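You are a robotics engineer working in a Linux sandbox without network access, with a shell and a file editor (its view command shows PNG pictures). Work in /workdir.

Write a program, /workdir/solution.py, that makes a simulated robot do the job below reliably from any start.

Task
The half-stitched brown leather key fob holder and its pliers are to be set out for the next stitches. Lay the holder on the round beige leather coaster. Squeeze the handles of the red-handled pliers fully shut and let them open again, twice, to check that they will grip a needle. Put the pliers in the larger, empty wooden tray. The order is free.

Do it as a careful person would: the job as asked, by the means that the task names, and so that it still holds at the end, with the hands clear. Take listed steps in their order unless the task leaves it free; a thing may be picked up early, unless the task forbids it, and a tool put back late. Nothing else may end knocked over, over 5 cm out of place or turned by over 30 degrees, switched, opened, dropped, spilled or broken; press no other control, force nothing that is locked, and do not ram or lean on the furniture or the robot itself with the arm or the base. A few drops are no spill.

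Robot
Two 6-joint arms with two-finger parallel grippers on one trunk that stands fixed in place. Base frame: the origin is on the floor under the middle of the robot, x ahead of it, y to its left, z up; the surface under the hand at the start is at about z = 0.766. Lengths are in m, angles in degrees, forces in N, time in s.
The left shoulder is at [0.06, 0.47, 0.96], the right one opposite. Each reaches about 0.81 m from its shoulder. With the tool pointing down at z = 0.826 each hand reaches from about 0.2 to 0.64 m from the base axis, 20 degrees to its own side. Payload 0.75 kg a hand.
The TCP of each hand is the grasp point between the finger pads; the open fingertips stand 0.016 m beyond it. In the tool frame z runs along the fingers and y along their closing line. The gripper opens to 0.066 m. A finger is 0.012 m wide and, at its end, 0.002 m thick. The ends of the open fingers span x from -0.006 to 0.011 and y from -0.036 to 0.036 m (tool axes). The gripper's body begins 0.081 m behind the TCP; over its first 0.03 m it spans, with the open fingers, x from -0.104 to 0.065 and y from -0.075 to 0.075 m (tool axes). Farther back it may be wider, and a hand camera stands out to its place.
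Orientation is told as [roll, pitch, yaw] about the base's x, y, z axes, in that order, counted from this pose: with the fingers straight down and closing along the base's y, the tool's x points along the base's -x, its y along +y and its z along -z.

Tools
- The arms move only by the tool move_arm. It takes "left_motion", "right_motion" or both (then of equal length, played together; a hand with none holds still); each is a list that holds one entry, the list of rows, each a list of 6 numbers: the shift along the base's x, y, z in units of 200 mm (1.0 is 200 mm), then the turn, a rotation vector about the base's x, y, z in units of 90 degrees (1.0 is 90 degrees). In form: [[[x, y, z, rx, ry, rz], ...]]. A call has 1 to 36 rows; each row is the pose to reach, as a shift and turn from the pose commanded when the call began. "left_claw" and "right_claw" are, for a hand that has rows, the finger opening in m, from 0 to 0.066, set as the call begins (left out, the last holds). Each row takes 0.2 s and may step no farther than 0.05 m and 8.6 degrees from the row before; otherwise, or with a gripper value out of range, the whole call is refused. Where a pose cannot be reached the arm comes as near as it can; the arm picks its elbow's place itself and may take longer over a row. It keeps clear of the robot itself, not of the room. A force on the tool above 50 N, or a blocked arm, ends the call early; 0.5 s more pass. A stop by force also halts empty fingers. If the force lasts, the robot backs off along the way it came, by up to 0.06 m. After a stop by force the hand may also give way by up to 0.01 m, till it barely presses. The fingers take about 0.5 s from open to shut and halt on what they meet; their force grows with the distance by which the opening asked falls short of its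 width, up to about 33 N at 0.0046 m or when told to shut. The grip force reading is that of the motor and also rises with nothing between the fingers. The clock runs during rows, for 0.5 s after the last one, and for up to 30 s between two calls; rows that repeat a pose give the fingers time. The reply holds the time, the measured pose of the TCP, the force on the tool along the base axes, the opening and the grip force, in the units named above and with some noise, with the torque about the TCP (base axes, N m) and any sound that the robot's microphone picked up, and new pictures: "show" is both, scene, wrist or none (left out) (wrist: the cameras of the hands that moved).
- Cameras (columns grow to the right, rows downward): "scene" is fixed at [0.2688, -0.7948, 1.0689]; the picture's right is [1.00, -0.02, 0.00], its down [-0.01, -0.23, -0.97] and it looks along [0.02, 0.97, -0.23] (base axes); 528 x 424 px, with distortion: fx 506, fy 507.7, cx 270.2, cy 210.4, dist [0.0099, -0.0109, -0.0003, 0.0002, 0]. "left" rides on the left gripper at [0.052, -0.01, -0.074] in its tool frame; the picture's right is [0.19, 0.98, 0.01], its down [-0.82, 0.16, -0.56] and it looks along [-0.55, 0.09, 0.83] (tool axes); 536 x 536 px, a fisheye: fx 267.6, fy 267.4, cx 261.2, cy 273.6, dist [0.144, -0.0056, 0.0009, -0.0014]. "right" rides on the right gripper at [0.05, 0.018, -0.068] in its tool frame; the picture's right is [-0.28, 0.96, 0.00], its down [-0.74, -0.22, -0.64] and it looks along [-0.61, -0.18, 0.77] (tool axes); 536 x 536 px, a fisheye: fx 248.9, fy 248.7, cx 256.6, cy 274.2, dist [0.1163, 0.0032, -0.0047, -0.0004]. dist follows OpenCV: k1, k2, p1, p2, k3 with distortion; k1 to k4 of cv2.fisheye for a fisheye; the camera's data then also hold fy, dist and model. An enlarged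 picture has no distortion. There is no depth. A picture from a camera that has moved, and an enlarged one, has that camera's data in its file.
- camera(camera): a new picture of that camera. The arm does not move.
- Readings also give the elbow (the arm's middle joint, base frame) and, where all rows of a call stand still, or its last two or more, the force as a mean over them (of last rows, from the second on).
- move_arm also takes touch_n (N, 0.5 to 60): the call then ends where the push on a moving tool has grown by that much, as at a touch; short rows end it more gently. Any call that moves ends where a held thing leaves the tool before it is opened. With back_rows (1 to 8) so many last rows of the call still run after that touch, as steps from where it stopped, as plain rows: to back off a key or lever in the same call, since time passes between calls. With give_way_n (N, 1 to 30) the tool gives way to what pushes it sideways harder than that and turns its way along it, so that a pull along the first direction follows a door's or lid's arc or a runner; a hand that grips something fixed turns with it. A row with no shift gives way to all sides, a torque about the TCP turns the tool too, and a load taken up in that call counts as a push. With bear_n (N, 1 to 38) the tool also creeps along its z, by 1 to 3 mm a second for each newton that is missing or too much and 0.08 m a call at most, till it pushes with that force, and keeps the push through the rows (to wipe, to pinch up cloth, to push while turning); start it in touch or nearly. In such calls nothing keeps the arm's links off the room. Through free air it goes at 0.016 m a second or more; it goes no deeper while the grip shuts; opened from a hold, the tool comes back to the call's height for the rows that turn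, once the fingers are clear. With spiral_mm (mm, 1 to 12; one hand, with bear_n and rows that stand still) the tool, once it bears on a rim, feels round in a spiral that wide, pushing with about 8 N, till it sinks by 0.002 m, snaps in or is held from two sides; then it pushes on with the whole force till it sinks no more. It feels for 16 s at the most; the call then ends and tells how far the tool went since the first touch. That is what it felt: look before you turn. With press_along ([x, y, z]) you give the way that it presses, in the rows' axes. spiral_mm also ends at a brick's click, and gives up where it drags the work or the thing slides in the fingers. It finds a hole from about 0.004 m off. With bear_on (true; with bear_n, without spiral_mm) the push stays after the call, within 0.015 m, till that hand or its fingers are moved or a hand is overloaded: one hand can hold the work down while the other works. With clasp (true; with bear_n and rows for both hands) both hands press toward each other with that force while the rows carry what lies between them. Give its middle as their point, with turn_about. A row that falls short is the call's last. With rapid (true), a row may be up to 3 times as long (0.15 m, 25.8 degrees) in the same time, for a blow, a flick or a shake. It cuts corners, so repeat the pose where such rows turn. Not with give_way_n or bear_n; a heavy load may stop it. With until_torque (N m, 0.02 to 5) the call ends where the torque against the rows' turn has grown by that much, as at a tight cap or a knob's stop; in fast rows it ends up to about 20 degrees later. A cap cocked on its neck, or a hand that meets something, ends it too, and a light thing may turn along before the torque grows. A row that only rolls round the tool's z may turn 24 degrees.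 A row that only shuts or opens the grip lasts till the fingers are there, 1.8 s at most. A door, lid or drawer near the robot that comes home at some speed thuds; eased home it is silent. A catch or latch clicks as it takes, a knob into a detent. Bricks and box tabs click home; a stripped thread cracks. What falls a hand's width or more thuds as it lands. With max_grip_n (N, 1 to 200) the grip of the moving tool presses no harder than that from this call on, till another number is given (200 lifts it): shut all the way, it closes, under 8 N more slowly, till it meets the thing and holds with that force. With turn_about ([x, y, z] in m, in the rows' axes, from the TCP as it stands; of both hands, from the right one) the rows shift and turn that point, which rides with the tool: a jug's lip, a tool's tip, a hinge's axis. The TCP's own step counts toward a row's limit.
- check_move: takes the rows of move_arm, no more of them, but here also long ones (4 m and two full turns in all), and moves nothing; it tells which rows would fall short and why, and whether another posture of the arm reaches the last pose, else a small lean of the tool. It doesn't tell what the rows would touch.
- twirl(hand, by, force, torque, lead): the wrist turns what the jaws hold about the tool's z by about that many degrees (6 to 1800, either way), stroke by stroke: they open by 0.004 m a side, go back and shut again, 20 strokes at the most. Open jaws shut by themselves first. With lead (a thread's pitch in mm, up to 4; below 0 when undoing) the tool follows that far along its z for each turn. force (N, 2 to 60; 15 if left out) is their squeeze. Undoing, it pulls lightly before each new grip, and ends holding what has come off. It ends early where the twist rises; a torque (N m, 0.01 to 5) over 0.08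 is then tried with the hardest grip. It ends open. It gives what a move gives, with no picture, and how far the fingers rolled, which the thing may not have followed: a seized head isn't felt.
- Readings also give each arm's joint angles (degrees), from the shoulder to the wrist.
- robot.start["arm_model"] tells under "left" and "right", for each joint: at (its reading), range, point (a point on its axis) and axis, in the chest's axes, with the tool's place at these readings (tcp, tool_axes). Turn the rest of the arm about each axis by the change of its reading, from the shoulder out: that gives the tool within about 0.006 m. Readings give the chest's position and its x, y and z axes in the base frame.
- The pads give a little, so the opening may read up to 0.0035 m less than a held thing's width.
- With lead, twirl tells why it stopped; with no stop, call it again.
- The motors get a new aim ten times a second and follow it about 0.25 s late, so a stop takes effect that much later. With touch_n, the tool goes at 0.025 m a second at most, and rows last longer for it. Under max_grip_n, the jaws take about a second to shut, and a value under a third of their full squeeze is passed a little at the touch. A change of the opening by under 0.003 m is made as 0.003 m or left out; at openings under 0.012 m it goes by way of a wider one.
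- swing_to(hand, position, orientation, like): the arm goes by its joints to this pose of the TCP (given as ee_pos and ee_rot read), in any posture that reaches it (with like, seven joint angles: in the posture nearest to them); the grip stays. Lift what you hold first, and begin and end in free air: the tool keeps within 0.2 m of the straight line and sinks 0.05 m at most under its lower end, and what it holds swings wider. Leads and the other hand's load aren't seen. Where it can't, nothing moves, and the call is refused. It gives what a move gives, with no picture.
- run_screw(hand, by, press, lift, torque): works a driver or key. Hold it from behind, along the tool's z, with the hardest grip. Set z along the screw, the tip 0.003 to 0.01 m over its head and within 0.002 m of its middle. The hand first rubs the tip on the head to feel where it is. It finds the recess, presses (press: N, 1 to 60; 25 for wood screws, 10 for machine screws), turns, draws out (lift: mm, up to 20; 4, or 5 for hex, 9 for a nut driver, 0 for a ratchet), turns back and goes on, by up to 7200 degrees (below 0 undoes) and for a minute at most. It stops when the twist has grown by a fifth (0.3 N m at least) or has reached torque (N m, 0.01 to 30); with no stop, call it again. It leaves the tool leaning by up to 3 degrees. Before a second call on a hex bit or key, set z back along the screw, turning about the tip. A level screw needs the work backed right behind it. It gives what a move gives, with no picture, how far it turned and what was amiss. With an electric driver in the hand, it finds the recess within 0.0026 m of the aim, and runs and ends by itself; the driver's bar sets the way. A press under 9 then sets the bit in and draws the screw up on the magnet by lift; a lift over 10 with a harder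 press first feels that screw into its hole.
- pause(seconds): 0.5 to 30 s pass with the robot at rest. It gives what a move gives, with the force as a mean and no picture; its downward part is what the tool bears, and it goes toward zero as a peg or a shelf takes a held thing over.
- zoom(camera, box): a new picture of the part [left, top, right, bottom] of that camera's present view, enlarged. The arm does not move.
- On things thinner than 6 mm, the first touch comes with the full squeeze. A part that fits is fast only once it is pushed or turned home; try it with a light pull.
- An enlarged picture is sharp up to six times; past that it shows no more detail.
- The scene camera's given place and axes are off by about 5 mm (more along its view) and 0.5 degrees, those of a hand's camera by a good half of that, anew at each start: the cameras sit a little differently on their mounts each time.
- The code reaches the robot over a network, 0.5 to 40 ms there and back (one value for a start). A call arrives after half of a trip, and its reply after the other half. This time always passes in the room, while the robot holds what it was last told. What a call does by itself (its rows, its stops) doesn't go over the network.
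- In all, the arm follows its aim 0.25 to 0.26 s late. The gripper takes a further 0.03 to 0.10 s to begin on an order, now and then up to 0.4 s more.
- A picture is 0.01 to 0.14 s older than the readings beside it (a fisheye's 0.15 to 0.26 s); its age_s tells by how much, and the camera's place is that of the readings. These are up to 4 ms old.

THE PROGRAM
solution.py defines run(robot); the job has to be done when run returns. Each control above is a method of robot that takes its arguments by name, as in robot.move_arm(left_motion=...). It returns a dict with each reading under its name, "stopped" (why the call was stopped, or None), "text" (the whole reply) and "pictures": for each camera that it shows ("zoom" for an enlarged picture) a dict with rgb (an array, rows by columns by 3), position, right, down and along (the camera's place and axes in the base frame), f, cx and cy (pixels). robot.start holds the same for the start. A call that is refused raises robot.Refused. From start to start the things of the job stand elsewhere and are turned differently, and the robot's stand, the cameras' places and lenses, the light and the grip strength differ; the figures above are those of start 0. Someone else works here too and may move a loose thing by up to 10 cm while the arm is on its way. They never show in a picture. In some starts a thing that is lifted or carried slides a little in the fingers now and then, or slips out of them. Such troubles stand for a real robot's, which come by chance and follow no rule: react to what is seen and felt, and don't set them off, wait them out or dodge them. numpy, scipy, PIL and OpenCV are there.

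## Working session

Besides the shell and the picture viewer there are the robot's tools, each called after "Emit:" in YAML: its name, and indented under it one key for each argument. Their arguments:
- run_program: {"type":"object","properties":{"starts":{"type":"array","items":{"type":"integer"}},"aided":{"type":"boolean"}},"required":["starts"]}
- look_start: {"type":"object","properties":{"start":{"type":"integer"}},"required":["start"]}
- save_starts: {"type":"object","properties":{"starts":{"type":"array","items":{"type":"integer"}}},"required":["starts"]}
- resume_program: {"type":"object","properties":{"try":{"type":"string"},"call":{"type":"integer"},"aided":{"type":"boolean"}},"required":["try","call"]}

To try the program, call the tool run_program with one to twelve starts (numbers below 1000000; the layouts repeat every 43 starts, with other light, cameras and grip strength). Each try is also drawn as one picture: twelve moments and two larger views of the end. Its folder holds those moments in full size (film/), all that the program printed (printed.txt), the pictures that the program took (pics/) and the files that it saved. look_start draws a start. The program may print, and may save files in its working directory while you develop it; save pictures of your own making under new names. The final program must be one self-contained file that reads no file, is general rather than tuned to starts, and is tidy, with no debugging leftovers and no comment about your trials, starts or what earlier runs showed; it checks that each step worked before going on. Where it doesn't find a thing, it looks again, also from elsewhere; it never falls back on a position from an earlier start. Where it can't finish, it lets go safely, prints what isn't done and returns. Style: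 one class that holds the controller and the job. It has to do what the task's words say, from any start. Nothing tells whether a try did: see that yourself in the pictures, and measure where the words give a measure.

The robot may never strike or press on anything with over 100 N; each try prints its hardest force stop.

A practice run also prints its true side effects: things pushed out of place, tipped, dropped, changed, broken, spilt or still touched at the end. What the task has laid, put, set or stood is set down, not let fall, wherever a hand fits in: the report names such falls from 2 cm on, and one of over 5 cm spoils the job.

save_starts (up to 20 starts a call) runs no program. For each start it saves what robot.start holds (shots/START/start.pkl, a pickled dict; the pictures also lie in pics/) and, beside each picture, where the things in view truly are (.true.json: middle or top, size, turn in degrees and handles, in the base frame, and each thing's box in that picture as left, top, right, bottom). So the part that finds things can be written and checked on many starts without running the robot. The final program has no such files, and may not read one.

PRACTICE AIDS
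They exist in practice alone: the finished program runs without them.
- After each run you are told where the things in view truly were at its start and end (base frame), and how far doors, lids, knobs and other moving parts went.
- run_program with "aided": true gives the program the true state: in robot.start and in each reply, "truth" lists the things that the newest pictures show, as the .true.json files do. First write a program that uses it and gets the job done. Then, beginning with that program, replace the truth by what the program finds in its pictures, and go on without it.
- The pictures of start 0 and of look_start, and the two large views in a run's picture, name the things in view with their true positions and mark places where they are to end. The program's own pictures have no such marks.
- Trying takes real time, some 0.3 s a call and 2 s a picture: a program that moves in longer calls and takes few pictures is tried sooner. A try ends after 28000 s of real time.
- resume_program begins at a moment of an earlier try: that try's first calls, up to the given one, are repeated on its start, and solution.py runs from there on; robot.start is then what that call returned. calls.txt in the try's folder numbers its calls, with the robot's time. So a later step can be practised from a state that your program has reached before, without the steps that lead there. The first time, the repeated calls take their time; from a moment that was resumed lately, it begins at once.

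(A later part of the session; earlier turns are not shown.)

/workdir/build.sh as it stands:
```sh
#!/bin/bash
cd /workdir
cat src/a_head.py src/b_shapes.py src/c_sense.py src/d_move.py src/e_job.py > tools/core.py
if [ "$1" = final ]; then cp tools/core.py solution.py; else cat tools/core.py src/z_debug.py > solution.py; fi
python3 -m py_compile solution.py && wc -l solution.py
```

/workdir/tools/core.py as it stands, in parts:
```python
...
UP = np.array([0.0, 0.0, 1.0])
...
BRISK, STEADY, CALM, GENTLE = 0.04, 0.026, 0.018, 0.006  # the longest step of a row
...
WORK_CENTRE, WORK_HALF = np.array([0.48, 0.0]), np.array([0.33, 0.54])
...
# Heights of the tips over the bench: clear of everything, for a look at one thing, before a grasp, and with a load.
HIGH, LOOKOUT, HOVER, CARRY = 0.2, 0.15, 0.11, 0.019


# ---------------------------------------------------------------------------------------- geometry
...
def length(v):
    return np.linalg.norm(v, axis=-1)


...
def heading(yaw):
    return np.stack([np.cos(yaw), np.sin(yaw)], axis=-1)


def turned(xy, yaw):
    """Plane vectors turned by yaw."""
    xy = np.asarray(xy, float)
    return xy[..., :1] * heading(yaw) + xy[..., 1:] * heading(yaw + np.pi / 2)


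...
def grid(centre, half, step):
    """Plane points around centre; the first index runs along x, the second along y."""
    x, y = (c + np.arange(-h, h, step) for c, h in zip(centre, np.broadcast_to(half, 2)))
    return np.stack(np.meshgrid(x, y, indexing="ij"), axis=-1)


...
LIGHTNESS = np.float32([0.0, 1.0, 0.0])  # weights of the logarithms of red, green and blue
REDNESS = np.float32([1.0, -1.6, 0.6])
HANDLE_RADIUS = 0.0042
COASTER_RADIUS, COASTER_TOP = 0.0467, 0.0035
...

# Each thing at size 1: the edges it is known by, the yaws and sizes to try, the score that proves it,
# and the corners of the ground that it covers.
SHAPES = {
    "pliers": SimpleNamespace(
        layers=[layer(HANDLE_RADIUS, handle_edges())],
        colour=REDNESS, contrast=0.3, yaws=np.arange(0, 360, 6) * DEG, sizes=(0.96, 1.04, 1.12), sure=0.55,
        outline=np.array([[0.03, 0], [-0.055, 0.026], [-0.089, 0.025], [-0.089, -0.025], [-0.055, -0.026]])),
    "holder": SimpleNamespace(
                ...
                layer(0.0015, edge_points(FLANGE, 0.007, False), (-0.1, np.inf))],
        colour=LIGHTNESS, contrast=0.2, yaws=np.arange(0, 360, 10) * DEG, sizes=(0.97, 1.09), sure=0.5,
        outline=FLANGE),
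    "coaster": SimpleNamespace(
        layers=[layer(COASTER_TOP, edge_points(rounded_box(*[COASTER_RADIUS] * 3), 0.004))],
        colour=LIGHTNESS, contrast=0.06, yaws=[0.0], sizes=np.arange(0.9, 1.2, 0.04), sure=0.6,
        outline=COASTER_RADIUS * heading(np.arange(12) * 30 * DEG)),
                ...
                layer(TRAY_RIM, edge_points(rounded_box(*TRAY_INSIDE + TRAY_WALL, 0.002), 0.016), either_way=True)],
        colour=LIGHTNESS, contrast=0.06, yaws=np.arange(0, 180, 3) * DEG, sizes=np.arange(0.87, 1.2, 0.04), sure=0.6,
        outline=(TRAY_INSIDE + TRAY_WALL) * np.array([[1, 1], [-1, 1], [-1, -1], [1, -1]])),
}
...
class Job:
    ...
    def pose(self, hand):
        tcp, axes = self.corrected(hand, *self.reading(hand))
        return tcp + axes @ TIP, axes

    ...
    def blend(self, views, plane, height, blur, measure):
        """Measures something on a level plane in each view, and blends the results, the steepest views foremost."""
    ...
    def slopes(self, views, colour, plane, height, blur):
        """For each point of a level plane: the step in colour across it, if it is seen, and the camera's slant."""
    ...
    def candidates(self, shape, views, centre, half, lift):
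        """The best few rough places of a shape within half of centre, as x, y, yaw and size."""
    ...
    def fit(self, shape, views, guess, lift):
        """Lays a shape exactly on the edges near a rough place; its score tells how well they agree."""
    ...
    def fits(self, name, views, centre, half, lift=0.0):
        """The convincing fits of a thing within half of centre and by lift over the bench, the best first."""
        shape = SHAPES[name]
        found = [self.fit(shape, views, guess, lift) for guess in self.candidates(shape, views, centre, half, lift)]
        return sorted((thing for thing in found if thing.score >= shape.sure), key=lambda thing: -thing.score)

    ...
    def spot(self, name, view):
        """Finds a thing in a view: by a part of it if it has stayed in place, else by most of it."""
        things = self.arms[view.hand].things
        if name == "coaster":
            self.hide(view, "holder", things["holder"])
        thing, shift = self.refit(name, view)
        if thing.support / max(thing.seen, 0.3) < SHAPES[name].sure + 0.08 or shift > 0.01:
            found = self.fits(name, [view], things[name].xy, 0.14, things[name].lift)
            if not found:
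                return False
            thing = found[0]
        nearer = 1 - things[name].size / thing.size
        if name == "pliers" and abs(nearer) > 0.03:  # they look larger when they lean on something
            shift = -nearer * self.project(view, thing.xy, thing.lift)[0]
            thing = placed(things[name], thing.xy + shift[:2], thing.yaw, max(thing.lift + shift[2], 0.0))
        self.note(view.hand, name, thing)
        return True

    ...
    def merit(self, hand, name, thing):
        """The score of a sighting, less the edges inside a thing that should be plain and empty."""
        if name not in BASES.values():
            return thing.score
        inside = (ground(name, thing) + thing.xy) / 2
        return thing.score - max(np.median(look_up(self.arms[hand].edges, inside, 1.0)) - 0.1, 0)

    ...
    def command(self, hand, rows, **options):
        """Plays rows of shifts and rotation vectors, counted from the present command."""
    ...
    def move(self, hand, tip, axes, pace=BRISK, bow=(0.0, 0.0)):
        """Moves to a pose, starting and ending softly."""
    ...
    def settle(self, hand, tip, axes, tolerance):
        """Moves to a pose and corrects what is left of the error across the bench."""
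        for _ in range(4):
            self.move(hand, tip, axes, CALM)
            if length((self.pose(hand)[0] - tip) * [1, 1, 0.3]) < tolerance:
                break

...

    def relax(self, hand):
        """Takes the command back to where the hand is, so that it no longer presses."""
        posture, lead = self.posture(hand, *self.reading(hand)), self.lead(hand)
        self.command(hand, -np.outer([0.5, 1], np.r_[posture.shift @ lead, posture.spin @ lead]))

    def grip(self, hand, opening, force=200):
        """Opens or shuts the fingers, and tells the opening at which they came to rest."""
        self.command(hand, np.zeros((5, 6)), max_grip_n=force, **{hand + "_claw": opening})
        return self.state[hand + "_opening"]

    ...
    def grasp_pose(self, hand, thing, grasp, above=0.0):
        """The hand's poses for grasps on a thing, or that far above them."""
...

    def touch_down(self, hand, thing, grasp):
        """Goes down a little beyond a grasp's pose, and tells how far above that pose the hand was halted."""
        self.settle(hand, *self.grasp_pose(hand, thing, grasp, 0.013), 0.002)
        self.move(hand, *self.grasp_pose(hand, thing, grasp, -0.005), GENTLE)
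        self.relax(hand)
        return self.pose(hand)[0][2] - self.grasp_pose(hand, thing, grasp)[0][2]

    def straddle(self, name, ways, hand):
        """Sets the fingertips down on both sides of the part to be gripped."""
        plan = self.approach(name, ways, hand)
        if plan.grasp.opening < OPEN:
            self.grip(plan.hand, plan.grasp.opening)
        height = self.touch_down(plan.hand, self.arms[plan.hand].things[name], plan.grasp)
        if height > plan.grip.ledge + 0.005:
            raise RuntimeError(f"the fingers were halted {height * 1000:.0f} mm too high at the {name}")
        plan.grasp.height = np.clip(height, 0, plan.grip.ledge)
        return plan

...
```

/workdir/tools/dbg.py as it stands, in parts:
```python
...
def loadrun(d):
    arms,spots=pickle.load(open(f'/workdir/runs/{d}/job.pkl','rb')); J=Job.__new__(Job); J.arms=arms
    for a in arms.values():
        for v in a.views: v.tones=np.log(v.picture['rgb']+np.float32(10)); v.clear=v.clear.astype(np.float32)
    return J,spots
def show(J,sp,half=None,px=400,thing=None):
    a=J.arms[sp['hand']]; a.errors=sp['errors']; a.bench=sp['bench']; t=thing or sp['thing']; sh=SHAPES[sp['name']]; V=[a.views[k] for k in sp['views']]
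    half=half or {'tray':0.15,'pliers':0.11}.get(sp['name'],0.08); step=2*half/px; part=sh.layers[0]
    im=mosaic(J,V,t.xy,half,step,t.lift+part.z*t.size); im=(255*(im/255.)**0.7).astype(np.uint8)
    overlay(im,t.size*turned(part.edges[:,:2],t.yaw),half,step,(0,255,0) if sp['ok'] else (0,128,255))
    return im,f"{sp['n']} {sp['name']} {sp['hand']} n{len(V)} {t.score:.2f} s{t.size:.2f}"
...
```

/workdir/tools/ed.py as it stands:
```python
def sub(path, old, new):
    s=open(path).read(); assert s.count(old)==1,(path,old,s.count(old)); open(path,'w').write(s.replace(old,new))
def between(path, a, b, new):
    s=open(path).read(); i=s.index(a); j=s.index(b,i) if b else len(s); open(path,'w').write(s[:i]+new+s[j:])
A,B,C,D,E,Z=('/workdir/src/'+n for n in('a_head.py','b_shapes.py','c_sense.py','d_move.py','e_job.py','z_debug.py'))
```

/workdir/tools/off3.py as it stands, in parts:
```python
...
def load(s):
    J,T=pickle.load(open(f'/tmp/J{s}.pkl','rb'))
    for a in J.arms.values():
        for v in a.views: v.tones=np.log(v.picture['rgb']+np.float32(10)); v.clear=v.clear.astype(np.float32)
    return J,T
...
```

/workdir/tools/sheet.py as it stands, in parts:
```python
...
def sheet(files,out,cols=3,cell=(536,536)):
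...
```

```bash
cd /workdir && cat tools/off3.py && cat > tools/col.py <<'EOF'
import sys; sys.path.insert(0,'/workdir/tools')
from dbg import *
# step in log rgb across the edges of a logged fit
def steps(J,sp,k=0,d=0.003):
    a=J.arms[sp['hand']]; a.errors=sp['errors']; a.bench=sp['bench']; t=sp['thing']; part=SHAPES[sp['name']].layers[k]; V=[a.views[i] for i in sp['views']]
    P=t.xy+t.size*turned(part.edges[:,:2],t.yaw); N=heading(part.edges[:,2]+t.yaw)
    plane=grid(t.xy,0.14,0.001); im,seen=J.blend(V,plane,t.lift+part.z*t.size,1.0,lambda tones,r:cv2.GaussianBlur(tones,(0,0),1))
    g=lambda Q:np.stack([map_coordinates(im[...,c],((Q-plane[0,0])/0.001).T,order=1) for c in range(3)],-1)
    ok=map_coordinates(seen,((P+d*N-plane[0,0])/0.001).T,order=0)&map_coordinates(seen,((P-2*d*N-plane[0,0])/0.001).T,order=0)
    return g(P+d*N)[ok],g(P-2*d*N)[ok]
if __name__=='__main__':
    np.set_printoptions(precision=2,suppress=True)
    for d in sys.argv[2:]:
        J,S=loadrun(d); S=[s for s in S if s['name']==sys.argv[1] and s['ok']]
        for sp in S[:2]+S[-1:]:
            i,o=steps(J,sp); print(d,sp['n'],sp['hand'],'in',np.exp(np.median(i,0)).round()-10,'out',np.exp(np.median(o,0)).round()-10,'step',np.median(i-o,0),'p10',np.percentile(i-o,10,axis=0),f"{sp['thing'].score:.2f}")
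EOF
OMP_NUM_THREADS=1 python3 tools/col.py coaster 006_start{0,1,2,7} 007_start{10,3} 008_start{1,11,14}
```

```text
import sys,time,pickle; sys.path.insert(0,'/workdir/tools')
from off1 import *
def load(s):
    J,T=pickle.load(open(f'/tmp/J{s}.pkl','rb'))
    for a in J.arms.values():
        for v in a.views: v.tones=np.log(v.picture['rgb']+np.float32(10)); v.clear=v.clear.astype(np.float32)
    return J,T
def patch(J,v,xy,yaw,size,z,half=0.055,step=0.0004):
    arm=J.arms[v.hand]; (p,),(a,)=J.cameras(v.hand,[v],arm.errors)
    plane=xy+size*turned(grid((0,0),half,step),yaw); r=at_height(plane,arm.bench+z*size)-p
    im=sample(v.picture['rgb'],to_pixels(v.picture,r@a))
    d=p-at_height(xy,arm.bench); 
    return np.ascontiguousarray(im[::-1,::-1]),turned(d[:2],-yaw)/d[2],d[2]
def overlay(im,edges,half=0.055,step=0.0004,col=(0,255,0)):
    for e in edges:
        i,j=(half-e[:2])/step-1; cv2.circle(im,(int(round(j)),int(round(i))),1,col,-1)
if __name__=='__main__':
  ims=[]
  for s in sys.argv[1:]:
    J,T=load(s); xy,yaw,sz=truth_of(T,'holder')
    for h in SIDE:
        arm=J.arms[h]
        f=J.find('holder',arm.views[:6],xy,0.04)[0]
        P=[(patch(J,v,f.xy,yaw,sz,0.0225),k) for k,v in enumerate(arm.views)]
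        P=sorted([p for p in P if p[0][0].mean()>30],key=lambda p:length(p[0][1]))[:3]
        for (im,sl,z),k in P:
            im=(255*(im/255.)**0.6).astype(np.uint8)
            ims.append((im,f'{s}{h}{k} {sl} {z:.2f}'))
  sheet(ims,'view/a.png',6,(275,275))
006_start0 29 left in [188. 158. 118.] out [128. 109.  58.] step [0.35 0.34 0.63] p10 [0.29 0.26 0.51] 0.94
006_start0 29 right in [174. 140.  99.] out [124. 102.  55.] step [0.31 0.29 0.53] p10 [0.28 0.25 0.47] 0.76
006_start0 156 left in [110.  87.  60.] out [90. 78. 41.] step [0.18 0.13 0.4 ] p10 [0.1  0.02 0.24] 0.64
006_start1 29 left in [141. 112.  73.] out [113.  86.  31.] step [0.22 0.26 0.72] p10 [0.18 0.19 0.61] 0.93
006_start1 144 left in [97. 72. 44.] out [87. 64. 21.] step [0.1  0.1  0.58] p10 [-0.04 -0.02  0.47] 0.32
006_start1 144 left in [97. 72. 44.] out [87. 64. 21.] step [0.1  0.1  0.58] p10 [-0.04 -0.02  0.47] 0.32
006_start2 32 left in [180. 154. 116.] out [137. 103.  68.] step [0.26 0.38 0.49] p10 [0.23 0.34 0.43] 0.95
006_start2 32 right in [198. 152. 117.] out [154. 102.  67.] step [0.24 0.37 0.47] p10 [0.19 0.32 0.4 ] 0.94
006_start2 170 left in [163. 139. 103.] out [129.  94.  61.] step [0.22 0.35 0.45] p10 [0.18 0.32 0.41] 0.55
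006_start7 31 left in [214. 173. 130.] out [150. 111.  63.] step [0.33 0.41 0.63] p10 [0.28 0.34 0.52] 0.95
006_start7 31 right in [206. 178. 124.] out [144. 115.  60.] step [0.33 0.4  0.63] p10 [0.29 0.35 0.54] 0.96
006_start7 209 left in [136. 109.  80.] out [115.  86.  50.] step [0.14 0.21 0.39] p10 [-1.21 -1.09 -0.84] 0.43
007_start10 30 left in [172. 144.  92.] out [132. 108.  55.] step [0.26 0.28 0.47] p10 [0.21 0.21 0.37] 0.93
007_start10 30 right in [177. 155.  98.] out [134. 116.  58.] step [0.27 0.27 0.47] p10 [0.23 0.22 0.4 ] 0.93
007_start10 30 right in [177. 155.  98.] out [134. 116.  58.] step [0.27 0.27 0.47] p10 [0.23 0.22 0.4 ] 0.93
007_start3 32 left in [200. 161. 113.] out [139. 109.  68.] step [0.35 0.36 0.47] p10 [0.31 0.3  0.39] 0.96
007_start3 32 right in [183. 149. 107.] out [129. 103.  65.] step [0.31 0.33 0.42] p10 [0.28 0.28 0.36] 0.94
007_start3 32 right in [183. 149. 107.] out [129. 103.  65.] step [0.31 0.33 0.42] p10 [0.28 0.28 0.36] 0.94
008_start1 29 left in [141. 112.  73.] out [113.  86.  30.] step [0.22 0.25 0.72] p10 [0.18 0.2  0.63] 0.93
008_start1 93 left in [153. 122.  82.] out [122.  93.  35.] step [0.21 0.24 0.68] p10 [0.17 0.19 0.59] 0.93
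008_start1 162 left in [136. 106.  69.] out [114.  88.  33.] step [0.17 0.19 0.58] p10 [-0.72 -0.7  -0.21] 0.68
008_start11 31 left in [188. 161. 124.] out [168. 144.  89.] step [0.11 0.11 0.31] p10 [0.07 0.07 0.25] 0.83
008_start11 31 right in [184. 153. 103.] out [164. 137.  73.] step [0.1  0.1  0.31] p10 [0.06 0.05 0.24] 0.80
008_start11 304 right in [178. 167. 144.] out [137. 125.  82.] step [0.28 0.32 0.51] p10 [0.14 0.19 0.37] 0.90
008_start14 31 left in [215. 173. 133.] out [158. 118.  96.] step [0.29 0.35 0.29] p10 [0.25 0.31 0.23] 0.94
008_start14 31 right in [245. 190. 150.] out [178. 129. 109.] step [0.3  0.36 0.29] p10 [0.27 0.31 0.23] 0.95
008_start14 160 left in [194. 156. 123.] out [146. 108.  90.] step [0.24 0.3  0.26] p10 [0.17 0.25 0.18] 0.75
```

```bash
cd /workdir && ls /tmp/*.pkl; for n in pliers tray holder; do echo $n; OMP_NUM_THREADS=1 python3 tools/col.py $n 006_start{0,2} 007_start{10,3} 008_start{1,11,14,7} 2>/dev/null | awk 'NR%3!=2'; done
```

```text
/tmp/J1.pkl
/tmp/J10.pkl
/tmp/J14.pkl
/tmp/J7.pkl
pliers
006_start0 29 left in [135.  61.  64.] out [112.  95.  51.] step [ 0.17 -0.38  0.21] p10 [ 0.07 -0.52 -0.04] 0.76
006_start0 93 right in [122.  52.  55.] out [117.  89.  61.] step [ 0.03 -0.47 -0.08] p10 [-0.02 -0.65 -0.26] 0.63
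006_start2 32 left in [128.  56.  57.] out [128.  98.  66.] step [-0.01 -0.51 -0.14] p10 [-0.07 -0.56 -0.2 ] 0.66
006_start2 128 right in [146.  58.  63.] out [144. 102.  74.] step [ 0.01 -0.52 -0.15] p10 [-0.04 -0.63 -0.26] 0.76
007_start10 30 left in [135.  61.  46.] out [127. 105.  56.] step [ 0.07 -0.48 -0.16] p10 [-0.06 -0.69 -0.46] 0.69
007_start10 142 right in [119.  41.  27.] out [126. 106.  56.] step [-0.02 -0.79 -0.55] p10 [-0.12 -0.94 -0.71] 0.80
007_start3 32 left in [138.  59.  50.] out [133. 106.  68.] step [ 0.05 -0.51 -0.27] p10 [-0.05 -0.67 -0.47] 0.70
007_start3 194 right in [100.  37.  37.] out [95. 77. 51.] step [ 0.06 -0.54 -0.2 ] p10 [-0.07 -0.78 -0.43] 0.82
008_start1 29 left in [132.  50.  45.] out [127.  98.  41.] step [ 0.03 -0.59  0.08] p10 [-0.07 -0.73 -0.13] 0.82
008_start1 160 left in [123.  44.  39.] out [128.  90.  60.] step [-0.04 -0.63 -0.32] p10 [-0.12 -0.73 -0.47] 0.70
008_start11 31 left in [142.  69.  70.] out [157. 133.  86.] step [-0.08 -0.63 -0.19] p10 [-0.2  -0.74 -0.37] 0.73
008_start11 218 right in [149.  72.  65.] out [147. 111.  73.] step [ 0.04 -0.39 -0.08] p10 [-0.07 -0.58 -0.3 ] 0.63
008_start14 31 left in [156.  62.  69.] out [138. 101.  82.] step [ 0.11 -0.46 -0.17] p10 [ 0.04 -0.55 -0.27] 0.69
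008_start14 155 right in [170.  68.  88.] out [174. 132. 102.] step [-0.04 -0.61 -0.12] p10 [-0.08 -0.71 -0.24] 0.80
008_start7 31 left in [126.  60.  61.] out [99. 73. 44.] step [ 0.17 -0.17  0.3 ] p10 [ 0.02 -0.44 -0.04] 0.64
008_start7 131 right in [148.  74.  65.] out [152. 123.  89.] step [-0.02 -0.46 -0.29] p10 [-0.16 -0.67 -0.53] 0.59
tray
006_start0 29 left in [150. 118.  72.] out [109.  76.  38.] step [0.34 0.42 0.49] p10 [0.11 0.12 0.12] 0.85
006_start0 80 right in [146. 112.  69.] out [83. 59. 33.] step [0.52 0.58 0.61] p10 [0.4  0.47 0.52] 0.46
006_start2 32 right in [159. 113.  79.] out [108.  75.  54.] step [0.33 0.32 0.25] p10 [0.15 0.12 0.07] 0.92
006_start2 118 right in [149. 106.  76.] out [88. 58. 36.] step [0.46 0.47 0.48] p10 [ 0.02  0.   -0.06] 0.31
007_start10 30 right in [151. 124.  71.] out [93. 74. 42.] step [0.45 0.49 0.51] p10 [0.25 0.25 0.22] 0.89
007_start3 32 left in [156. 122.  76.] out [104.  76.  44.] step [0.38 0.43 0.46] p10 [0.05 0.07 0.1 ] 0.83
007_start3 32 right in [153. 123.  83.] out [117.  93.  64.] step [0.26 0.24 0.13] p10 [ 0.09  0.06 -0.  ] 0.92
008_start1 29 left in [143. 105.  62.] out [94. 65. 37.] step [0.4  0.43 0.37] p10 [ 0.1   0.09 -0.01] 0.84
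008_start1 29 right in [147. 118.  72.] out [92. 73. 48.] step [0.45 0.43 0.34] p10 [0.19 0.16 0.09] 0.89
008_start11 31 right in [118.  98.  56.] out [122.  96.  57.] step [0.12 0.12 0.1 ] p10 [-0.09 -0.06 -0.14] 0.66
008_start11 34 right in [113.  82.  47.] out [90. 68. 45.] step [0.1  0.1  0.01] p10 [-0.55 -0.55 -0.71] 0.73
008_start14 31 left in [145. 106.  66.] out [98. 70. 35.] step [0.22 0.25 0.52] p10 [0.08 0.08 0.14] 0.75
008_start14 31 right in [190. 142. 102.] out [143. 102.  79.] step [0.26 0.28 0.23] p10 [0.14 0.15 0.1 ] 0.92
008_start7 31 left in [185. 141. 102.] out [120.  89.  67.] step [0.39 0.42 0.4 ] p10 [ 0.01 -0.01 -0.05] 0.81
008_start7 31 right in [165. 137.  97.] out [115.  95.  68.] step [0.41 0.39 0.32] p10 [ 0.04  0.03 -0.01] 0.89
holder
006_start0 29 left in [148. 106.  55.] out [ 86.  94. 106.] step [ 0.47  0.17 -0.47] p10 [ 0.25 -0.13 -0.9 ] 0.56
006_start0 166 left in [152. 110.  56.] out [40. 42. 42.] step [1.21 0.85 0.26] p10 [ 0.5   0.09 -0.7 ] 0.82
006_start2 32 right in [149. 107.  70.] out [49. 40. 38.] step [0.98 0.84 0.53] p10 [ 0.59  0.36 -0.03] 0.67
006_start2 486 left in [157. 125.  72.] out [157. 128.  74.] step [-0.01 -0.01 -0.  ] p10 [-0.05 -0.07 -0.06] 0.50
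007_start10 30 left in [143. 109.  57.] out [54. 52. 48.] step [0.92 0.74 0.35] p10 [ 0.61  0.33 -0.3 ] 0.56
007_start10 91 right in [102.  75.  39.] out [11.  7.  4.] step [1.59 1.49 0.97] p10 [1.16 0.82 0.19] 0.72
007_start3 32 left in [156. 112.  58.] out [89. 86. 85.] step [ 0.53  0.29 -0.24] p10 [ 0.33  0.05 -0.67] 0.65
007_start3 112 right in [106.  77.  40.] out [19. 13. 11.] step [1.33 1.14 0.62] p10 [0.53 0.45 0.09] 0.68
008_start1 29 left in [112.  75.  43.] out [29. 26. 26.] step [1.08 0.79 0.3 ] p10 [ 0.48  0.12 -0.36] 0.75
```

```bash
cd /workdir && PYTHONPATH=tools python3 - <<'EOF'
from ed import *
sub(B,'''REDNESS = np.float32([1.0, -1.6, 0.6])
''','''PALENESS = np.float32([0.0, 0.0, 1.0])
REDNESS = np.float32([1.0, -1.6, 0.6])
''')
sub(B,"colour=LIGHTNESS, contrast=0.06, yaws=[0.0]","colour=PALENESS, contrast=0.08, yaws=[0.0]")
sub(B,"colour=REDNESS, contrast=0.3","colour=REDNESS, contrast=0.2")
between(D,"    def relax(self, hand):","    def grip(self",'')
between(E,"    def touch_down(","    def straddle(",'''    def touch_down(self, hand, thing, grasp):
        """Goes down a little beyond a grasp's pose, eases off, and tells how far above that pose it was halted."""
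        self.settle(hand, *self.grasp_pose(hand, thing, grasp, 0.013), 0.002)
        tip, axes = self.grasp_pose(hand, thing, grasp)
        self.move(hand, tip - PRESS * UP, axes, GENTLE)
        height = self.pose(hand)[0][2] - tip[2]
        self.command(hand, np.outer([0.5, 1], np.r_[(height + PRESS) * UP, 0, 0, 0]))
        return height

''')
sub(A,'''HIGH, LOOKOUT, HOVER, CARRY = 0.2, 0.15, 0.11, 0.019
''','''HIGH, LOOKOUT, HOVER, CARRY = 0.2, 0.15, 0.11, 0.019
PRESS = 0.005  # how far below a surface the tips are sent to be sure that they touch it
''')
EOF
cat > tools/tune.py <<'EOF'
import sys; sys.path.insert(0,'/workdir/tools')
from dbg import *
# tune.py name "colour;contrast|..." runs : refit scores at the logged spots, and the best wrong fit in the survey
name=sys.argv[1]; sh=SHAPES[name]
for d in sys.argv[3:]:
    J,S=loadrun(d); S=[s for s in S if s['name']==name]
    for opt in sys.argv[2].split('|'):
        if opt: c,k=opt.split(';'); sh.colour=np.float32(eval(c)); sh.contrast=float(k)
        sur=[];loc=[];bad=[]
        for sp in S:
            a=J.arms[sp['hand']]; a.errors=sp['errors']; a.bench=sp['bench']; t=sp['thing']; V=[a.views[i] for i in sp['views']]
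            if len(V)>1:
                F=sorted((J.fit(sh,V,g,0.0) for g in J.candidates(sh,V,WORK_CENTRE,WORK_HALF,0.0)),key=lambda f:-f.score)
                sur.append(f"{F[0].score:.2f}/{F[1].score:.2f}"+('' if length(F[0].xy-t.xy)<0.01 else '!'))
            else:
                f=J.fit(sh,V,np.r_[t.xy,t.yaw,t.size],t.lift); loc.append(f.support/max(f.seen,0.3))
        print(d,opt,'survey',*sur,'local',np.round(np.sort(loc)[:4],2).tolist(),round(float(np.median(loc)),2) if loc else '')
EOF
./build.sh; export OMP_NUM_THREADS=1; (python3 tools/tune.py coaster "(0,1,0);0.06|(0,0,1);0.08|(0,0,1);0.12" 008_start{1,11,14,7} 006_start0 > /tmp/a.txt &  python3 tools/tune.py pliers "(1,-1.6,0.6);0.3|(1,-1.6,0.6);0.2|(1,-1.3,0.3);0.17" 008_start{1,11,14,7} 006_start0 > /tmp/b.txt; wait); cat /tmp/a.txt /tmp/b.txt
```

```text
1265 solution.py
008_start1 (0,1,0);0.06 survey 0.93/0.48 0.46/0.44 local [0.67, 0.68, 0.93, 0.93] 0.93
008_start1 (0,0,1);0.08 survey 0.97/0.59 0.44/0.41! local [0.93, 0.94, 0.97, 0.97] 0.97
008_start1 (0,0,1);0.12 survey 0.95/0.55 0.38/0.34! local [0.89, 0.89, 0.95, 0.95] 0.95
008_start11 (0,1,0);0.06 survey 0.83/0.41 0.80/0.59 0.42/0.36 0.46/0.45 0.40/0.37 0.73/0.48 0.45/0.39 0.90/0.47 0.43/0.41 0.45/0.44 0.42/0.38 0.67/0.50 0.46/0.40 0.90/0.48 local [0.28, 0.29, 0.29, 0.31] 0.31
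008_start11 (0,0,1);0.08 survey 0.91/0.43 0.91/0.68 0.51/0.41! 0.52/0.43 0.42/0.34! 0.76/0.47 0.34/0.33! 0.93/0.44 0.42/0.37! 0.51/0.43 0.50/0.43! 0.69/0.46 0.47/0.35! 0.93/0.47 local [0.0, 0.22, 0.23, 0.24] 0.24
008_start11 (0,0,1);0.12 survey 0.83/0.38 0.82/0.57 0.36/0.29! 0.45/0.38 0.47/0.37! 0.71/0.42 0.34/0.31! 0.88/0.38 0.37/0.31! 0.45/0.38 0.44/0.37! 0.66/0.43 0.34/0.32! 0.88/0.39 local [0.0, 0.17, 0.17, 0.17] 0.17
008_start14 (0,1,0);0.06 survey 0.94/0.65 0.95/0.42 local [0.72, 0.76, 0.94, 0.95] 0.94
008_start14 (0,0,1);0.08 survey 0.90/0.69 0.90/0.40 local [0.68, 0.75, 0.89, 0.89] 0.89
008_start14 (0,0,1);0.12 survey 0.81/0.55 0.82/0.53 local [0.56, 0.6, 0.78, 0.79] 0.78
008_start7 (0,1,0);0.06 survey 0.96/0.41 0.96/0.87 local [0.85, 0.85, 0.95, 0.95] 0.9
008_start7 (0,0,1);0.08 survey 0.96/0.45 0.96/0.90 local [0.91, 0.91, 0.96, 0.96] 0.93
008_start7 (0,0,1);0.12 survey 0.93/0.41 0.94/0.84 local [0.85, 0.87, 0.93, 0.93] 0.9
006_start0 (0,1,0);0.06 survey 0.94/0.72 0.76/0.62 local [0.83] 0.83
006_start0 (0,0,1);0.08 survey 0.96/0.75 0.78/0.68 local [0.91] 0.91
006_start0 (0,0,1);0.12 survey 0.93/0.68 0.73/0.61 local [0.87] 0.87
008_start1 (1,-1.6,0.6);0.3 survey 0.82/0.48 0.68/0.39 local [0.66, 0.66, 0.67, 0.67] 0.7
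008_start1 (1,-1.6,0.6);0.2 survey 0.91/0.54 0.82/0.49 local [0.81, 0.82, 0.82, 0.82] 0.83
008_start1 (1,-1.3,0.3);0.17 survey 0.90/0.54 0.81/0.47 local [0.82, 0.83, 0.83, 0.84] 0.85
008_start11 (1,-1.6,0.6);0.3 survey 0.73/0.44 0.75/0.46 local [0.62, 0.63, 0.69, 0.69] 0.74
008_start11 (1,-1.6,0.6);0.2 survey 0.86/0.52 0.87/0.54 local [0.79, 0.79, 0.83, 0.83] 0.87
008_start11 (1,-1.3,0.3);0.17 survey 0.86/0.52 0.87/0.54 local [0.8, 0.8, 0.84, 0.84] 0.87
008_start14 (1,-1.6,0.6);0.3 survey 0.69/0.40 0.77/0.46 local [0.8, 0.81, 0.82, 0.84] 0.84
008_start14 (1,-1.6,0.6);0.2 survey 0.83/0.49 0.88/0.53 local [0.9, 0.9, 0.91, 0.92] 0.92
008_start14 (1,-1.3,0.3);0.17 survey 0.84/0.50 0.88/0.53 local [0.9, 0.9, 0.91, 0.92] 0.92
008_start7 (1,-1.6,0.6);0.3 survey 0.64/0.37 0.68/0.40 local [0.59, 0.59, 0.61, 0.64] 0.67
008_start7 (1,-1.6,0.6);0.2 survey 0.80/0.47 0.83/0.50 local [0.77, 0.77, 0.78, 0.81] 0.82
008_start7 (1,-1.3,0.3);0.17 survey 0.77/0.45 0.83/0.49 local [0.79, 0.8, 0.8, 0.83] 0.84
006_start0 (1,-1.6,0.6);0.3 survey 0.76/0.45 0.78/0.45 local [0.73, 0.74, 0.76, 0.82] 0.83
006_start0 (1,-1.6,0.6);0.2 survey 0.87/0.52 0.88/0.53 local [0.78, 0.86, 0.88, 0.9] 0.91
006_start0 (1,-1.3,0.3);0.17 survey 0.87/0.52 0.88/0.53 local [0.78, 0.86, 0.86, 0.9] 0.91
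```

```bash
cd /workdir && grep "coaster" runs/008_start11/log.txt | grep -v plan | cut -c1-170 | head -24; cat > tools/alts.py <<'EOF'
import sys; sys.path.insert(0,'/workdir/tools')
from dbg import *
name=sys.argv[1]; sh=SHAPES[name]; ims=[]
for d in sys.argv[2:]:
    J,S=loadrun(d); S=[s for s in S if s['name']==name and len(s['views'])>1][:2]
    for sp in S:
        a=J.arms[sp['hand']]; a.errors=sp['errors']; a.bench=sp['bench']; V=[a.views[i] for i in sp['views']]
        slope, seen, _ = J.slopes(V, LIGHTNESS, grid(WORK_CENTRE, WORK_HALF, 0.002), 0.002, 1.1)
        a.edges = cv2.dilate(np.where(seen, length(slope), 1).astype(np.float32), np.ones((11, 11)))
        for f in J.fits(name,V,WORK_CENTRE,WORK_HALF):
            im,l=show(J,sp,thing=f,px=260); ims.append((im,f"{d[9:]} {sp['hand'][0]} {f.score:.2f} m{J.merit(sp['hand'],name,f):.2f} s{f.size:.2f}"))
sheet(ims,'/workdir/view/a.png',6,(260,260))
EOF
OMP_NUM_THREADS=1 python3 tools/alts.py coaster 008_start{11,14,7} 006_start0
```

```text
[31 t57] see coaster left 6 xy [298.4  80.3] yaw -2.1 size 0.953 lift 0.0 score 0.83/0.83 seen 1.00 [0.41, 0.39, 0.35]
[31 t57] see coaster right 6 xy [290.5  89.4] yaw 1.3 size 0.953 lift 0.0 score 0.80/0.80 seen 1.00 [0.59, 0.44, 0.38]
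[109 t230] same coaster right 1 xy [290.6  89. ] yaw 1.4 size 0.948 lift 0.0 score 0.78/0.78 seen 1.00 []
[131 t267]   not confirmed coaster xy [294.2  91.1] yaw -1.3 size 0.947 lift 0.0 score 0.22/0.25 seen 0.63
[131 t267] MISS coaster right 1 xy [238.3  21.6] yaw 1.2 size 0.930 lift 0.0 score 0.28/0.28 seen 1.00 [0.25, 0.24, 0.24]
[133 t271]   not confirmed coaster xy [295.6  91.6] yaw -2.6 size 0.945 lift 0.0 score 0.17/0.17 seen 0.70
[133 t271] MISS coaster right 1 xy [379.9  41.8] yaw 2.5 size 0.824 lift 0.0 score 0.31/0.31 seen 1.00 [0.29, 0.28, 0.27]
[135 t278]   not confirmed coaster xy [289.2  90.9] yaw 4.4 size 0.865 lift 0.0 score 0.22/0.40 seen 0.40
[135 t278] MISS coaster right 1 xy [236.7  22.8] yaw -3.8 size 0.928 lift 0.0 score 0.29/0.29 seen 1.00 [0.28, 0.25, 0.24]
[163 t330] MISS coaster left 6 xy [ 662.4 -301.7] yaw 2.7 size 0.905 lift 0.0 score 0.42/0.42 seen 1.00 [0.36, 0.34, 0.33]
[163 t330] MISS coaster right 6 xy [ 614.1 -521.4] yaw 0.6 size 0.951 lift 0.0 score 0.46/0.46 seen 1.00 [0.45, 0.45, 0.38]
[189 t380] MISS coaster left 6 xy [ 662.6 -300.2] yaw -2.2 size 0.922 lift 0.0 score 0.40/0.40 seen 1.00 [0.37, 0.37, 0.35]
[189 t380] see coaster right 6 xy [ 596.6 -531.8] yaw -0.5 size 0.919 lift 0.0 score 0.73/0.73 seen 1.00 [0.48, 0.45, 0.41]
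[215 t431] MISS coaster left 6 xy [617.8 316.1] yaw 1.1 size 0.923 lift 0.0 score 0.45/0.45 seen 1.00 [0.39, 0.31, 0.0]
[215 t431] see coaster right 6 xy [ 591.4 -526.5] yaw -3.3 size 0.929 lift 0.0 score 0.90/0.90 seen 1.00 [0.47, 0.43, 0.42]
[215 t431] TROUBLE not found: coaster
[220 t444]   not confirmed coaster xy [294.3  91.7] yaw 3.1 size 0.947 lift 0.0 score 0.21/0.23 seen 0.62
[220 t444] MISS coaster right 1 xy [238.5  23.3] yaw -3.7 size 0.923 lift 0.0 score 0.29/0.29 seen 1.00 [0.28, 0.26, 0.25]
[222 t448]   not confirmed coaster xy [295.4  91.2] yaw 1.4 size 0.939 lift 0.0 score 0.16/0.17 seen 0.64
[222 t448] MISS coaster right 1 xy [380.4  41.9] yaw -0.2 size 0.844 lift 0.0 score 0.31/0.31 seen 1.00 [0.28, 0.28, 0.27]
[224 t455]   not confirmed coaster xy [289.   93.7] yaw 4.9 size 0.818 lift 0.0 score 0.26/0.70 seen 0.26
[224 t455] MISS coaster right 1 xy [378.5  41.6] yaw 4.9 size 0.811 lift 0.0 score 0.31/0.31 seen 1.00 [0.26, 0.25, 0.24]
[252 t507] MISS coaster left 6 xy [ 664.9 -305.1] yaw 0.5 size 0.878 lift 0.0 score 0.43/0.43 seen 1.00 [0.41, 0.36, 0.36]
[252 t507] MISS coaster right 6 xy [ 614.5 -521.4] yaw 1.5 size 0.958 lift 0.0 score 0.45/0.45 seen 1.00 [0.44, 0.43, 0.38]
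```

View /workdir/view/a.png

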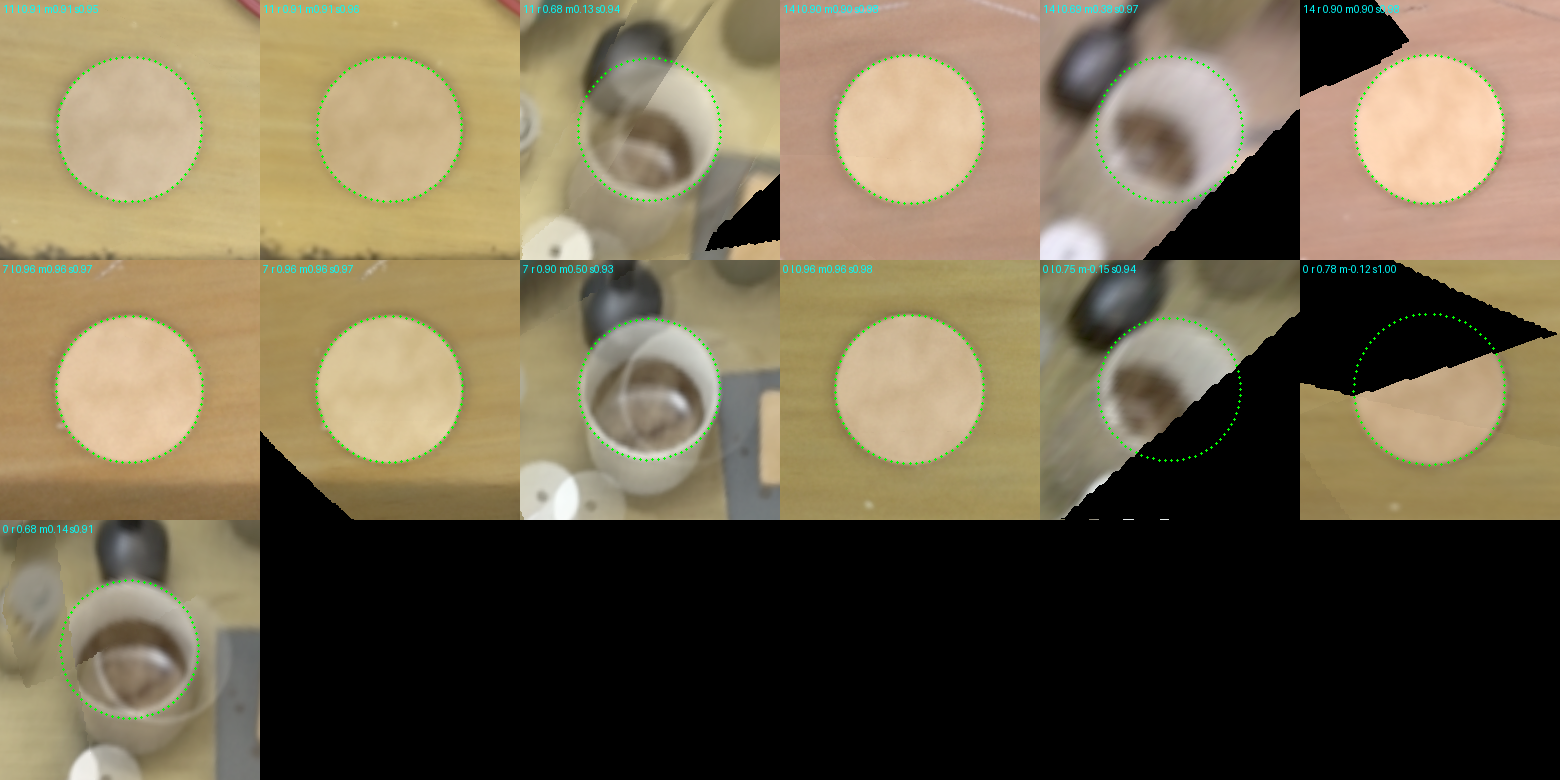

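```bash
cd /workdir && cat > /tmp/v.py <<'EOF'
import sys; sys.path.insert(0,'/workdir/tools')
from dbg import *
J,S=loadrun('008_start11'); ims=[]
for sp in S:
    if sp['name']=='coaster' and sp['n'] in (109,131,133):
        a=J.arms[sp['hand']]; v=a.views[sp['views'][0]]; rgb=v.picture['rgb']
        ims.append((rgb.copy(),str(sp['n'])))
for k in range(3): ims.append((np.repeat(np.clip(ims[k][0][...,2:]*1.8,0,255).astype(np.uint8),3,2),'blue'))
sheet(ims,'/workdir/view/a.png',3,(500,500))
EOF
OMP_NUM_THREADS=1 python3 /tmp/v.py
```

```text
(no output)
```

View /workdir/view/a.png

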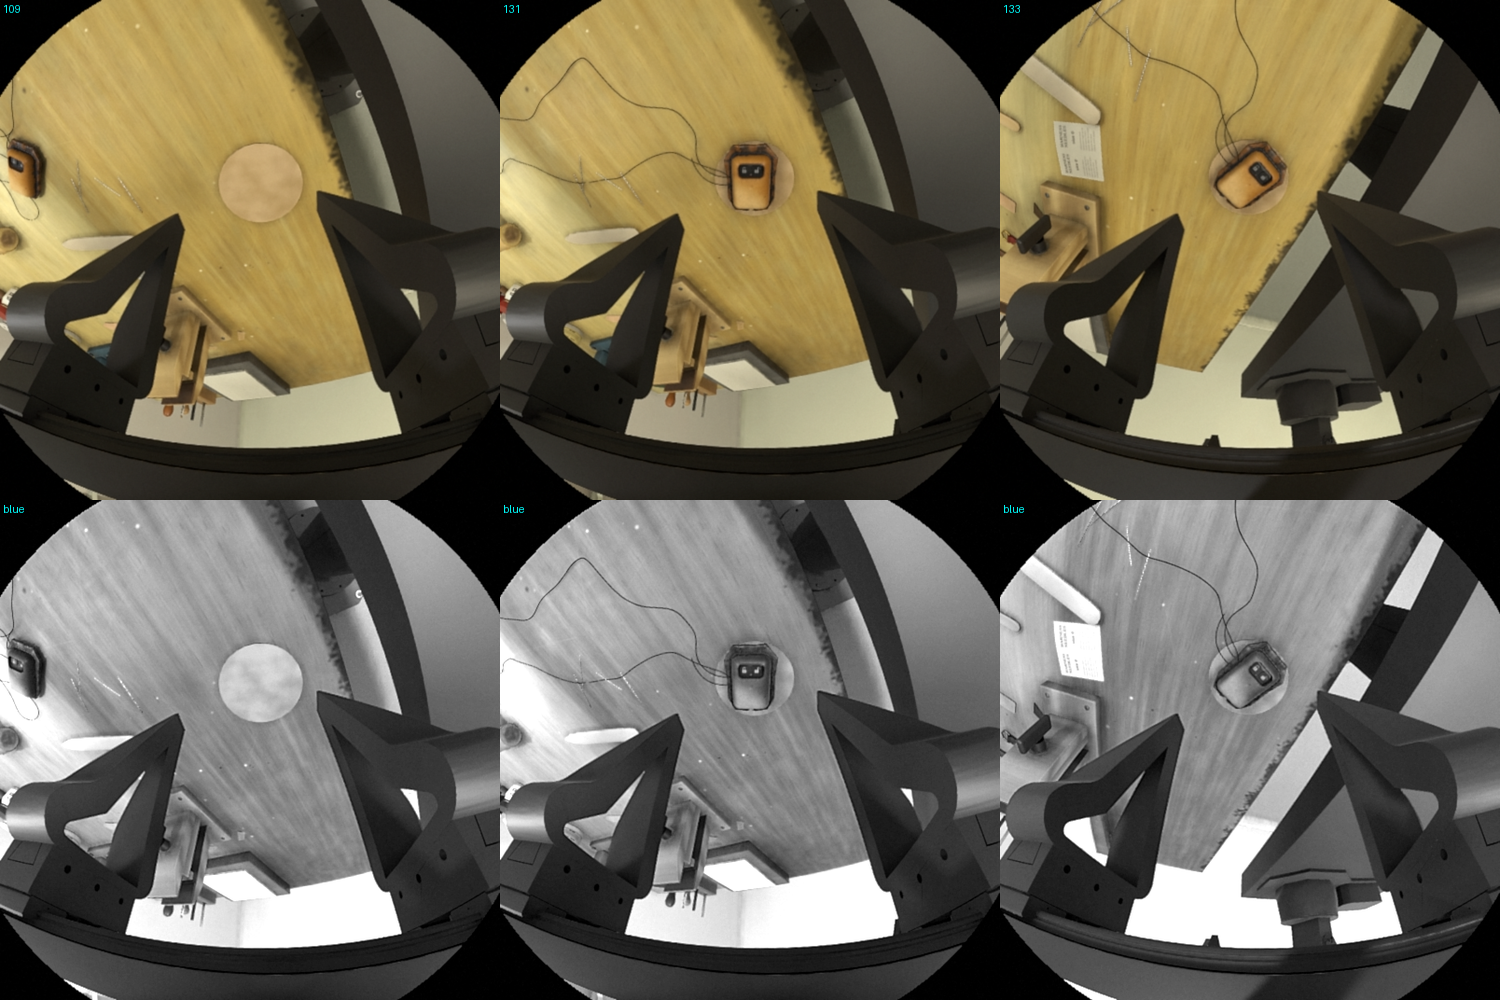

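```bash
cd /workdir && python3 - <<'EOF'
s=open('tools/tune.py').read()
s=s.replace("sur=[];loc=[];bad=[]","sur=[];loc=[];prev={}")
s=s.replace("            if len(V)>1:\n","            if sp['ok'] and (len(V)==1 or len(sur)<2): prev[sp['hand']]=t\n            else: t=prev.get(sp['hand'],t)\n            if len(V)>1:\n                if len(sur)>=2: continue\n")
open('tools/tune.py','w').write(s)
EOF
export OMP_NUM_THREADS=1; O="(0,0,1);0.08|(-0.6,0,1);0.04|(-1,0.6,0.7);0.04|(-0.8,0.5,0.8);0.05"; (python3 tools/tune.py coaster "$O" 008_start{1,11,14} 006_start1 > /tmp/a.txt &  python3 tools/tune.py coaster "$O" 008_start7 006_start{0,2,7} > /tmp/b.txt; wait); cat /tmp/a.txt /tmp/b.txt
```

```text
008_start1 (0,0,1);0.08 survey 0.97/0.59 0.44/0.41! local [0.93, 0.94, 0.97, 0.97] 0.97
008_start1 (-0.6,0,1);0.04 survey 0.98/0.64 0.46/0.41! local [0.97, 0.98, 0.98, 0.99] 0.98
008_start1 (-1,0.6,0.7);0.04 survey 0.98/0.64 0.45/0.40! local [0.96, 0.96, 0.98, 0.98] 0.98
008_start1 (-0.8,0.5,0.8);0.05 survey 0.98/0.62 0.44/0.41! local [0.95, 0.95, 0.98, 0.98] 0.98
008_start11 (0,0,1);0.08 survey 0.91/0.43 0.91/0.68 local [0.45, 0.62, 0.63, 0.64] 0.64
008_start11 (-0.6,0,1);0.04 survey 0.95/0.48 0.95/0.75 local [0.73, 0.78, 0.79, 0.81] 0.81
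008_start11 (-1,0.6,0.7);0.04 survey 0.91/0.47 0.91/0.69 local [0.6, 0.67, 0.7, 0.72] 0.72
008_start11 (-0.8,0.5,0.8);0.05 survey 0.92/0.46 0.92/0.71 local [0.54, 0.63, 0.69, 0.7] 0.7
008_start14 (0,0,1);0.08 survey 0.90/0.69 0.90/0.40 local [0.68, 0.75, 0.89, 0.89] 0.89
008_start14 (-0.6,0,1);0.04 survey 0.87/0.77 0.88/0.39 local [0.66, 0.75, 0.85, 0.85] 0.85
008_start14 (-1,0.6,0.7);0.04 survey 0.87/0.72 0.87/0.36 local [0.66, 0.71, 0.86, 0.86] 0.86
008_start14 (-0.8,0.5,0.8);0.05 survey 0.89/0.73 0.90/0.39 local [0.71, 0.72, 0.88, 0.88] 0.88
006_start1 (0,0,1);0.08 survey 0.97/0.57 0.44/0.41! local [0.92] 0.92
006_start1 (-0.6,0,1);0.04 survey 0.98/0.63 0.47/0.41! local [0.97] 0.97
006_start1 (-1,0.6,0.7);0.04 survey 0.98/0.62 0.45/0.40! local [0.95] 0.95
006_start1 (-0.8,0.5,0.8);0.05 survey 0.98/0.60 0.45/0.41! local [0.93] 0.93
008_start7 (0,0,1);0.08 survey 0.96/0.45 0.96/0.90 local [0.91, 0.91, 0.96, 0.96] 0.93
008_start7 (-0.6,0,1);0.04 survey 0.97/0.49 0.97/0.91 local [0.92, 0.94, 0.96, 0.96] 0.95
008_start7 (-1,0.6,0.7);0.04 survey 0.96/0.48 0.96/0.87 local [0.91, 0.93, 0.95, 0.95] 0.94
008_start7 (-0.8,0.5,0.8);0.05 survey 0.96/0.47 0.96/0.90 local [0.91, 0.92, 0.95, 0.96] 0.94
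006_start0 (0,0,1);0.08 survey 0.96/0.75 0.78/0.68 local [0.91] 0.91
006_start0 (-0.6,0,1);0.04 survey 0.97/0.78 0.79/0.72 local [0.93] 0.93
006_start0 (-1,0.6,0.7);0.04 survey 0.96/0.74 0.76/0.69 local [0.88] 0.88
006_start0 (-0.8,0.5,0.8);0.05 survey 0.96/0.75 0.77/0.69 local [0.9] 0.9
006_start2 (0,0,1);0.08 survey 0.95/0.66 0.94/0.49 local [0.67, 0.95] 0.81
006_start2 (-0.6,0,1);0.04 survey 0.96/0.76 0.96/0.51 local [0.7, 0.97] 0.83
006_start2 (-1,0.6,0.7);0.04 survey 0.96/0.70 0.96/0.50 local [0.7, 0.97] 0.83
006_start2 (-0.8,0.5,0.8);0.05 survey 0.96/0.71 0.96/0.50 local [0.69, 0.97] 0.83
006_start7 (0,0,1);0.08 survey 0.96/0.44 0.97/0.89 local [0.93] 0.93
006_start7 (-0.6,0,1);0.04 survey 0.97/0.48 0.97/0.89 local [0.89] 0.89
006_start7 (-1,0.6,0.7);0.04 survey 0.96/0.47 0.96/0.85 local [0.87] 0.87
006_start7 (-0.8,0.5,0.8);0.05 survey 0.96/0.47 0.96/0.89 local [0.88] 0.88
```

```bash
cd /workdir && ls shots/0 shots/0/pics && python3 - <<'EOF'
import json,pickle,numpy as np,cv2
np.set_printoptions(precision=2,suppress=True)
for s in range(20):
    st=pickle.load(open(f'shots/{s}/start.pkl','rb')); out=[]
    for cam in('left','right'):
        import glob
        T=json.load(open(glob.glob(f'shots/{s}/pics/*{cam}*.true.json')[0])); T=T if isinstance(T,list) else T.get('things',T)
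        t=[t for t in T if 'coaster' in t['name']]
        if not t: continue
        l,tp,r,b=t[0]['box']; im=np.log(st['pictures'][cam]['rgb']+10.); yy,xx=np.indices(im.shape[:2])
        q=np.hypot((xx-(l+r)/2)/((r-l)/2),(yy-(tp+b)/2)/((b-tp)/2)); ok=im[...,0]>np.log(85)
        a,o=(q<0.5)&ok,(q>1.05)&(q<1.3)&ok
        if a.sum()>60 and o.sum()>60: out.append(np.median(im[a],0)-np.median(im[o],0))
    print(s,*out)
EOF
```

```text
shots/0:
pics
start.pkl

shots/0/pics:
000_left.json
000_left.png
000_left.true.json
000_right.json
000_right.png
000_right.true.json
000_scene.json
000_scene.png
000_scene.true.json
0 [0.34 0.32 0.62] [0.35 0.32 0.61]
1 [0.16 0.19 0.67]
2 [0.25 0.37 0.48] [0.23 0.37 0.49]
3 [0.33 0.32 0.42] [0.29 0.3  0.38]
4 [0.29 0.42 0.57]
5 [0.31 0.35 0.63] [0.19 0.23 0.53]
6 [0.11 0.17 0.45] [-0.06 -0.07 -0.02]
7 [0.32 0.4  0.62] [0.34 0.41 0.64]
8 [0.2  0.19 0.3 ]
9 [0.03 0.2  0.3 ] [-0.02  0.16  0.34]
10 [0.26 0.29 0.48] [0.23 0.24 0.46]
11 [0.07 0.07 0.28]Traceback (most recent call last):
  File "<stdin>", line 10, in <module>
KeyError: 'box'
```

```bash
cd /workdir && PYTHONPATH=tools python3 - <<'EOF'
from ed import *
sub(B,"PALENESS = np.float32([0.0, 0.0, 1.0])","PALENESS = np.float32([-0.5, 0.0, 1.0])")
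sub(B,"colour=PALENESS, contrast=0.08, yaws=[0.0], sizes=np.arange(0.9, 1.2, 0.04), sure=0.6,","colour=PALENESS, contrast=0.045, yaws=[0.0], sizes=np.arange(0.9, 1.2, 0.04),\n        sure=0.6, in_place=0.45,")
sub(B,"sizes=(0.96, 1.04, 1.12), sure=0.55,","sizes=(0.96, 1.04, 1.12),\n        sure=0.62, in_place=0.66,")
sub(B,"sizes=(0.97, 1.09), sure=0.5,","sizes=(0.97, 1.09),\n        sure=0.5, in_place=0.58,")
sub(B,"sizes=np.arange(0.87, 1.2, 0.04), sure=0.6,","sizes=np.arange(0.87, 1.2, 0.04),\n        sure=0.6, in_place=0.68,")
sub(B,'''# Each thing at size 1: the edges it is known by, the yaws and sizes to try, the score that proves it,
# and the corners of the ground that it covers.''','''# Each thing at size 1: the edges it is known by, the yaws and sizes to try, the scores that prove it
# at a new place and at its known one, and the corners of the ground that it covers.''')
sub(C,"SHAPES[name].sure + 0.08 or","SHAPES[name].in_place or")
EOF
./build.sh
```

```text
1269 solution.py
```

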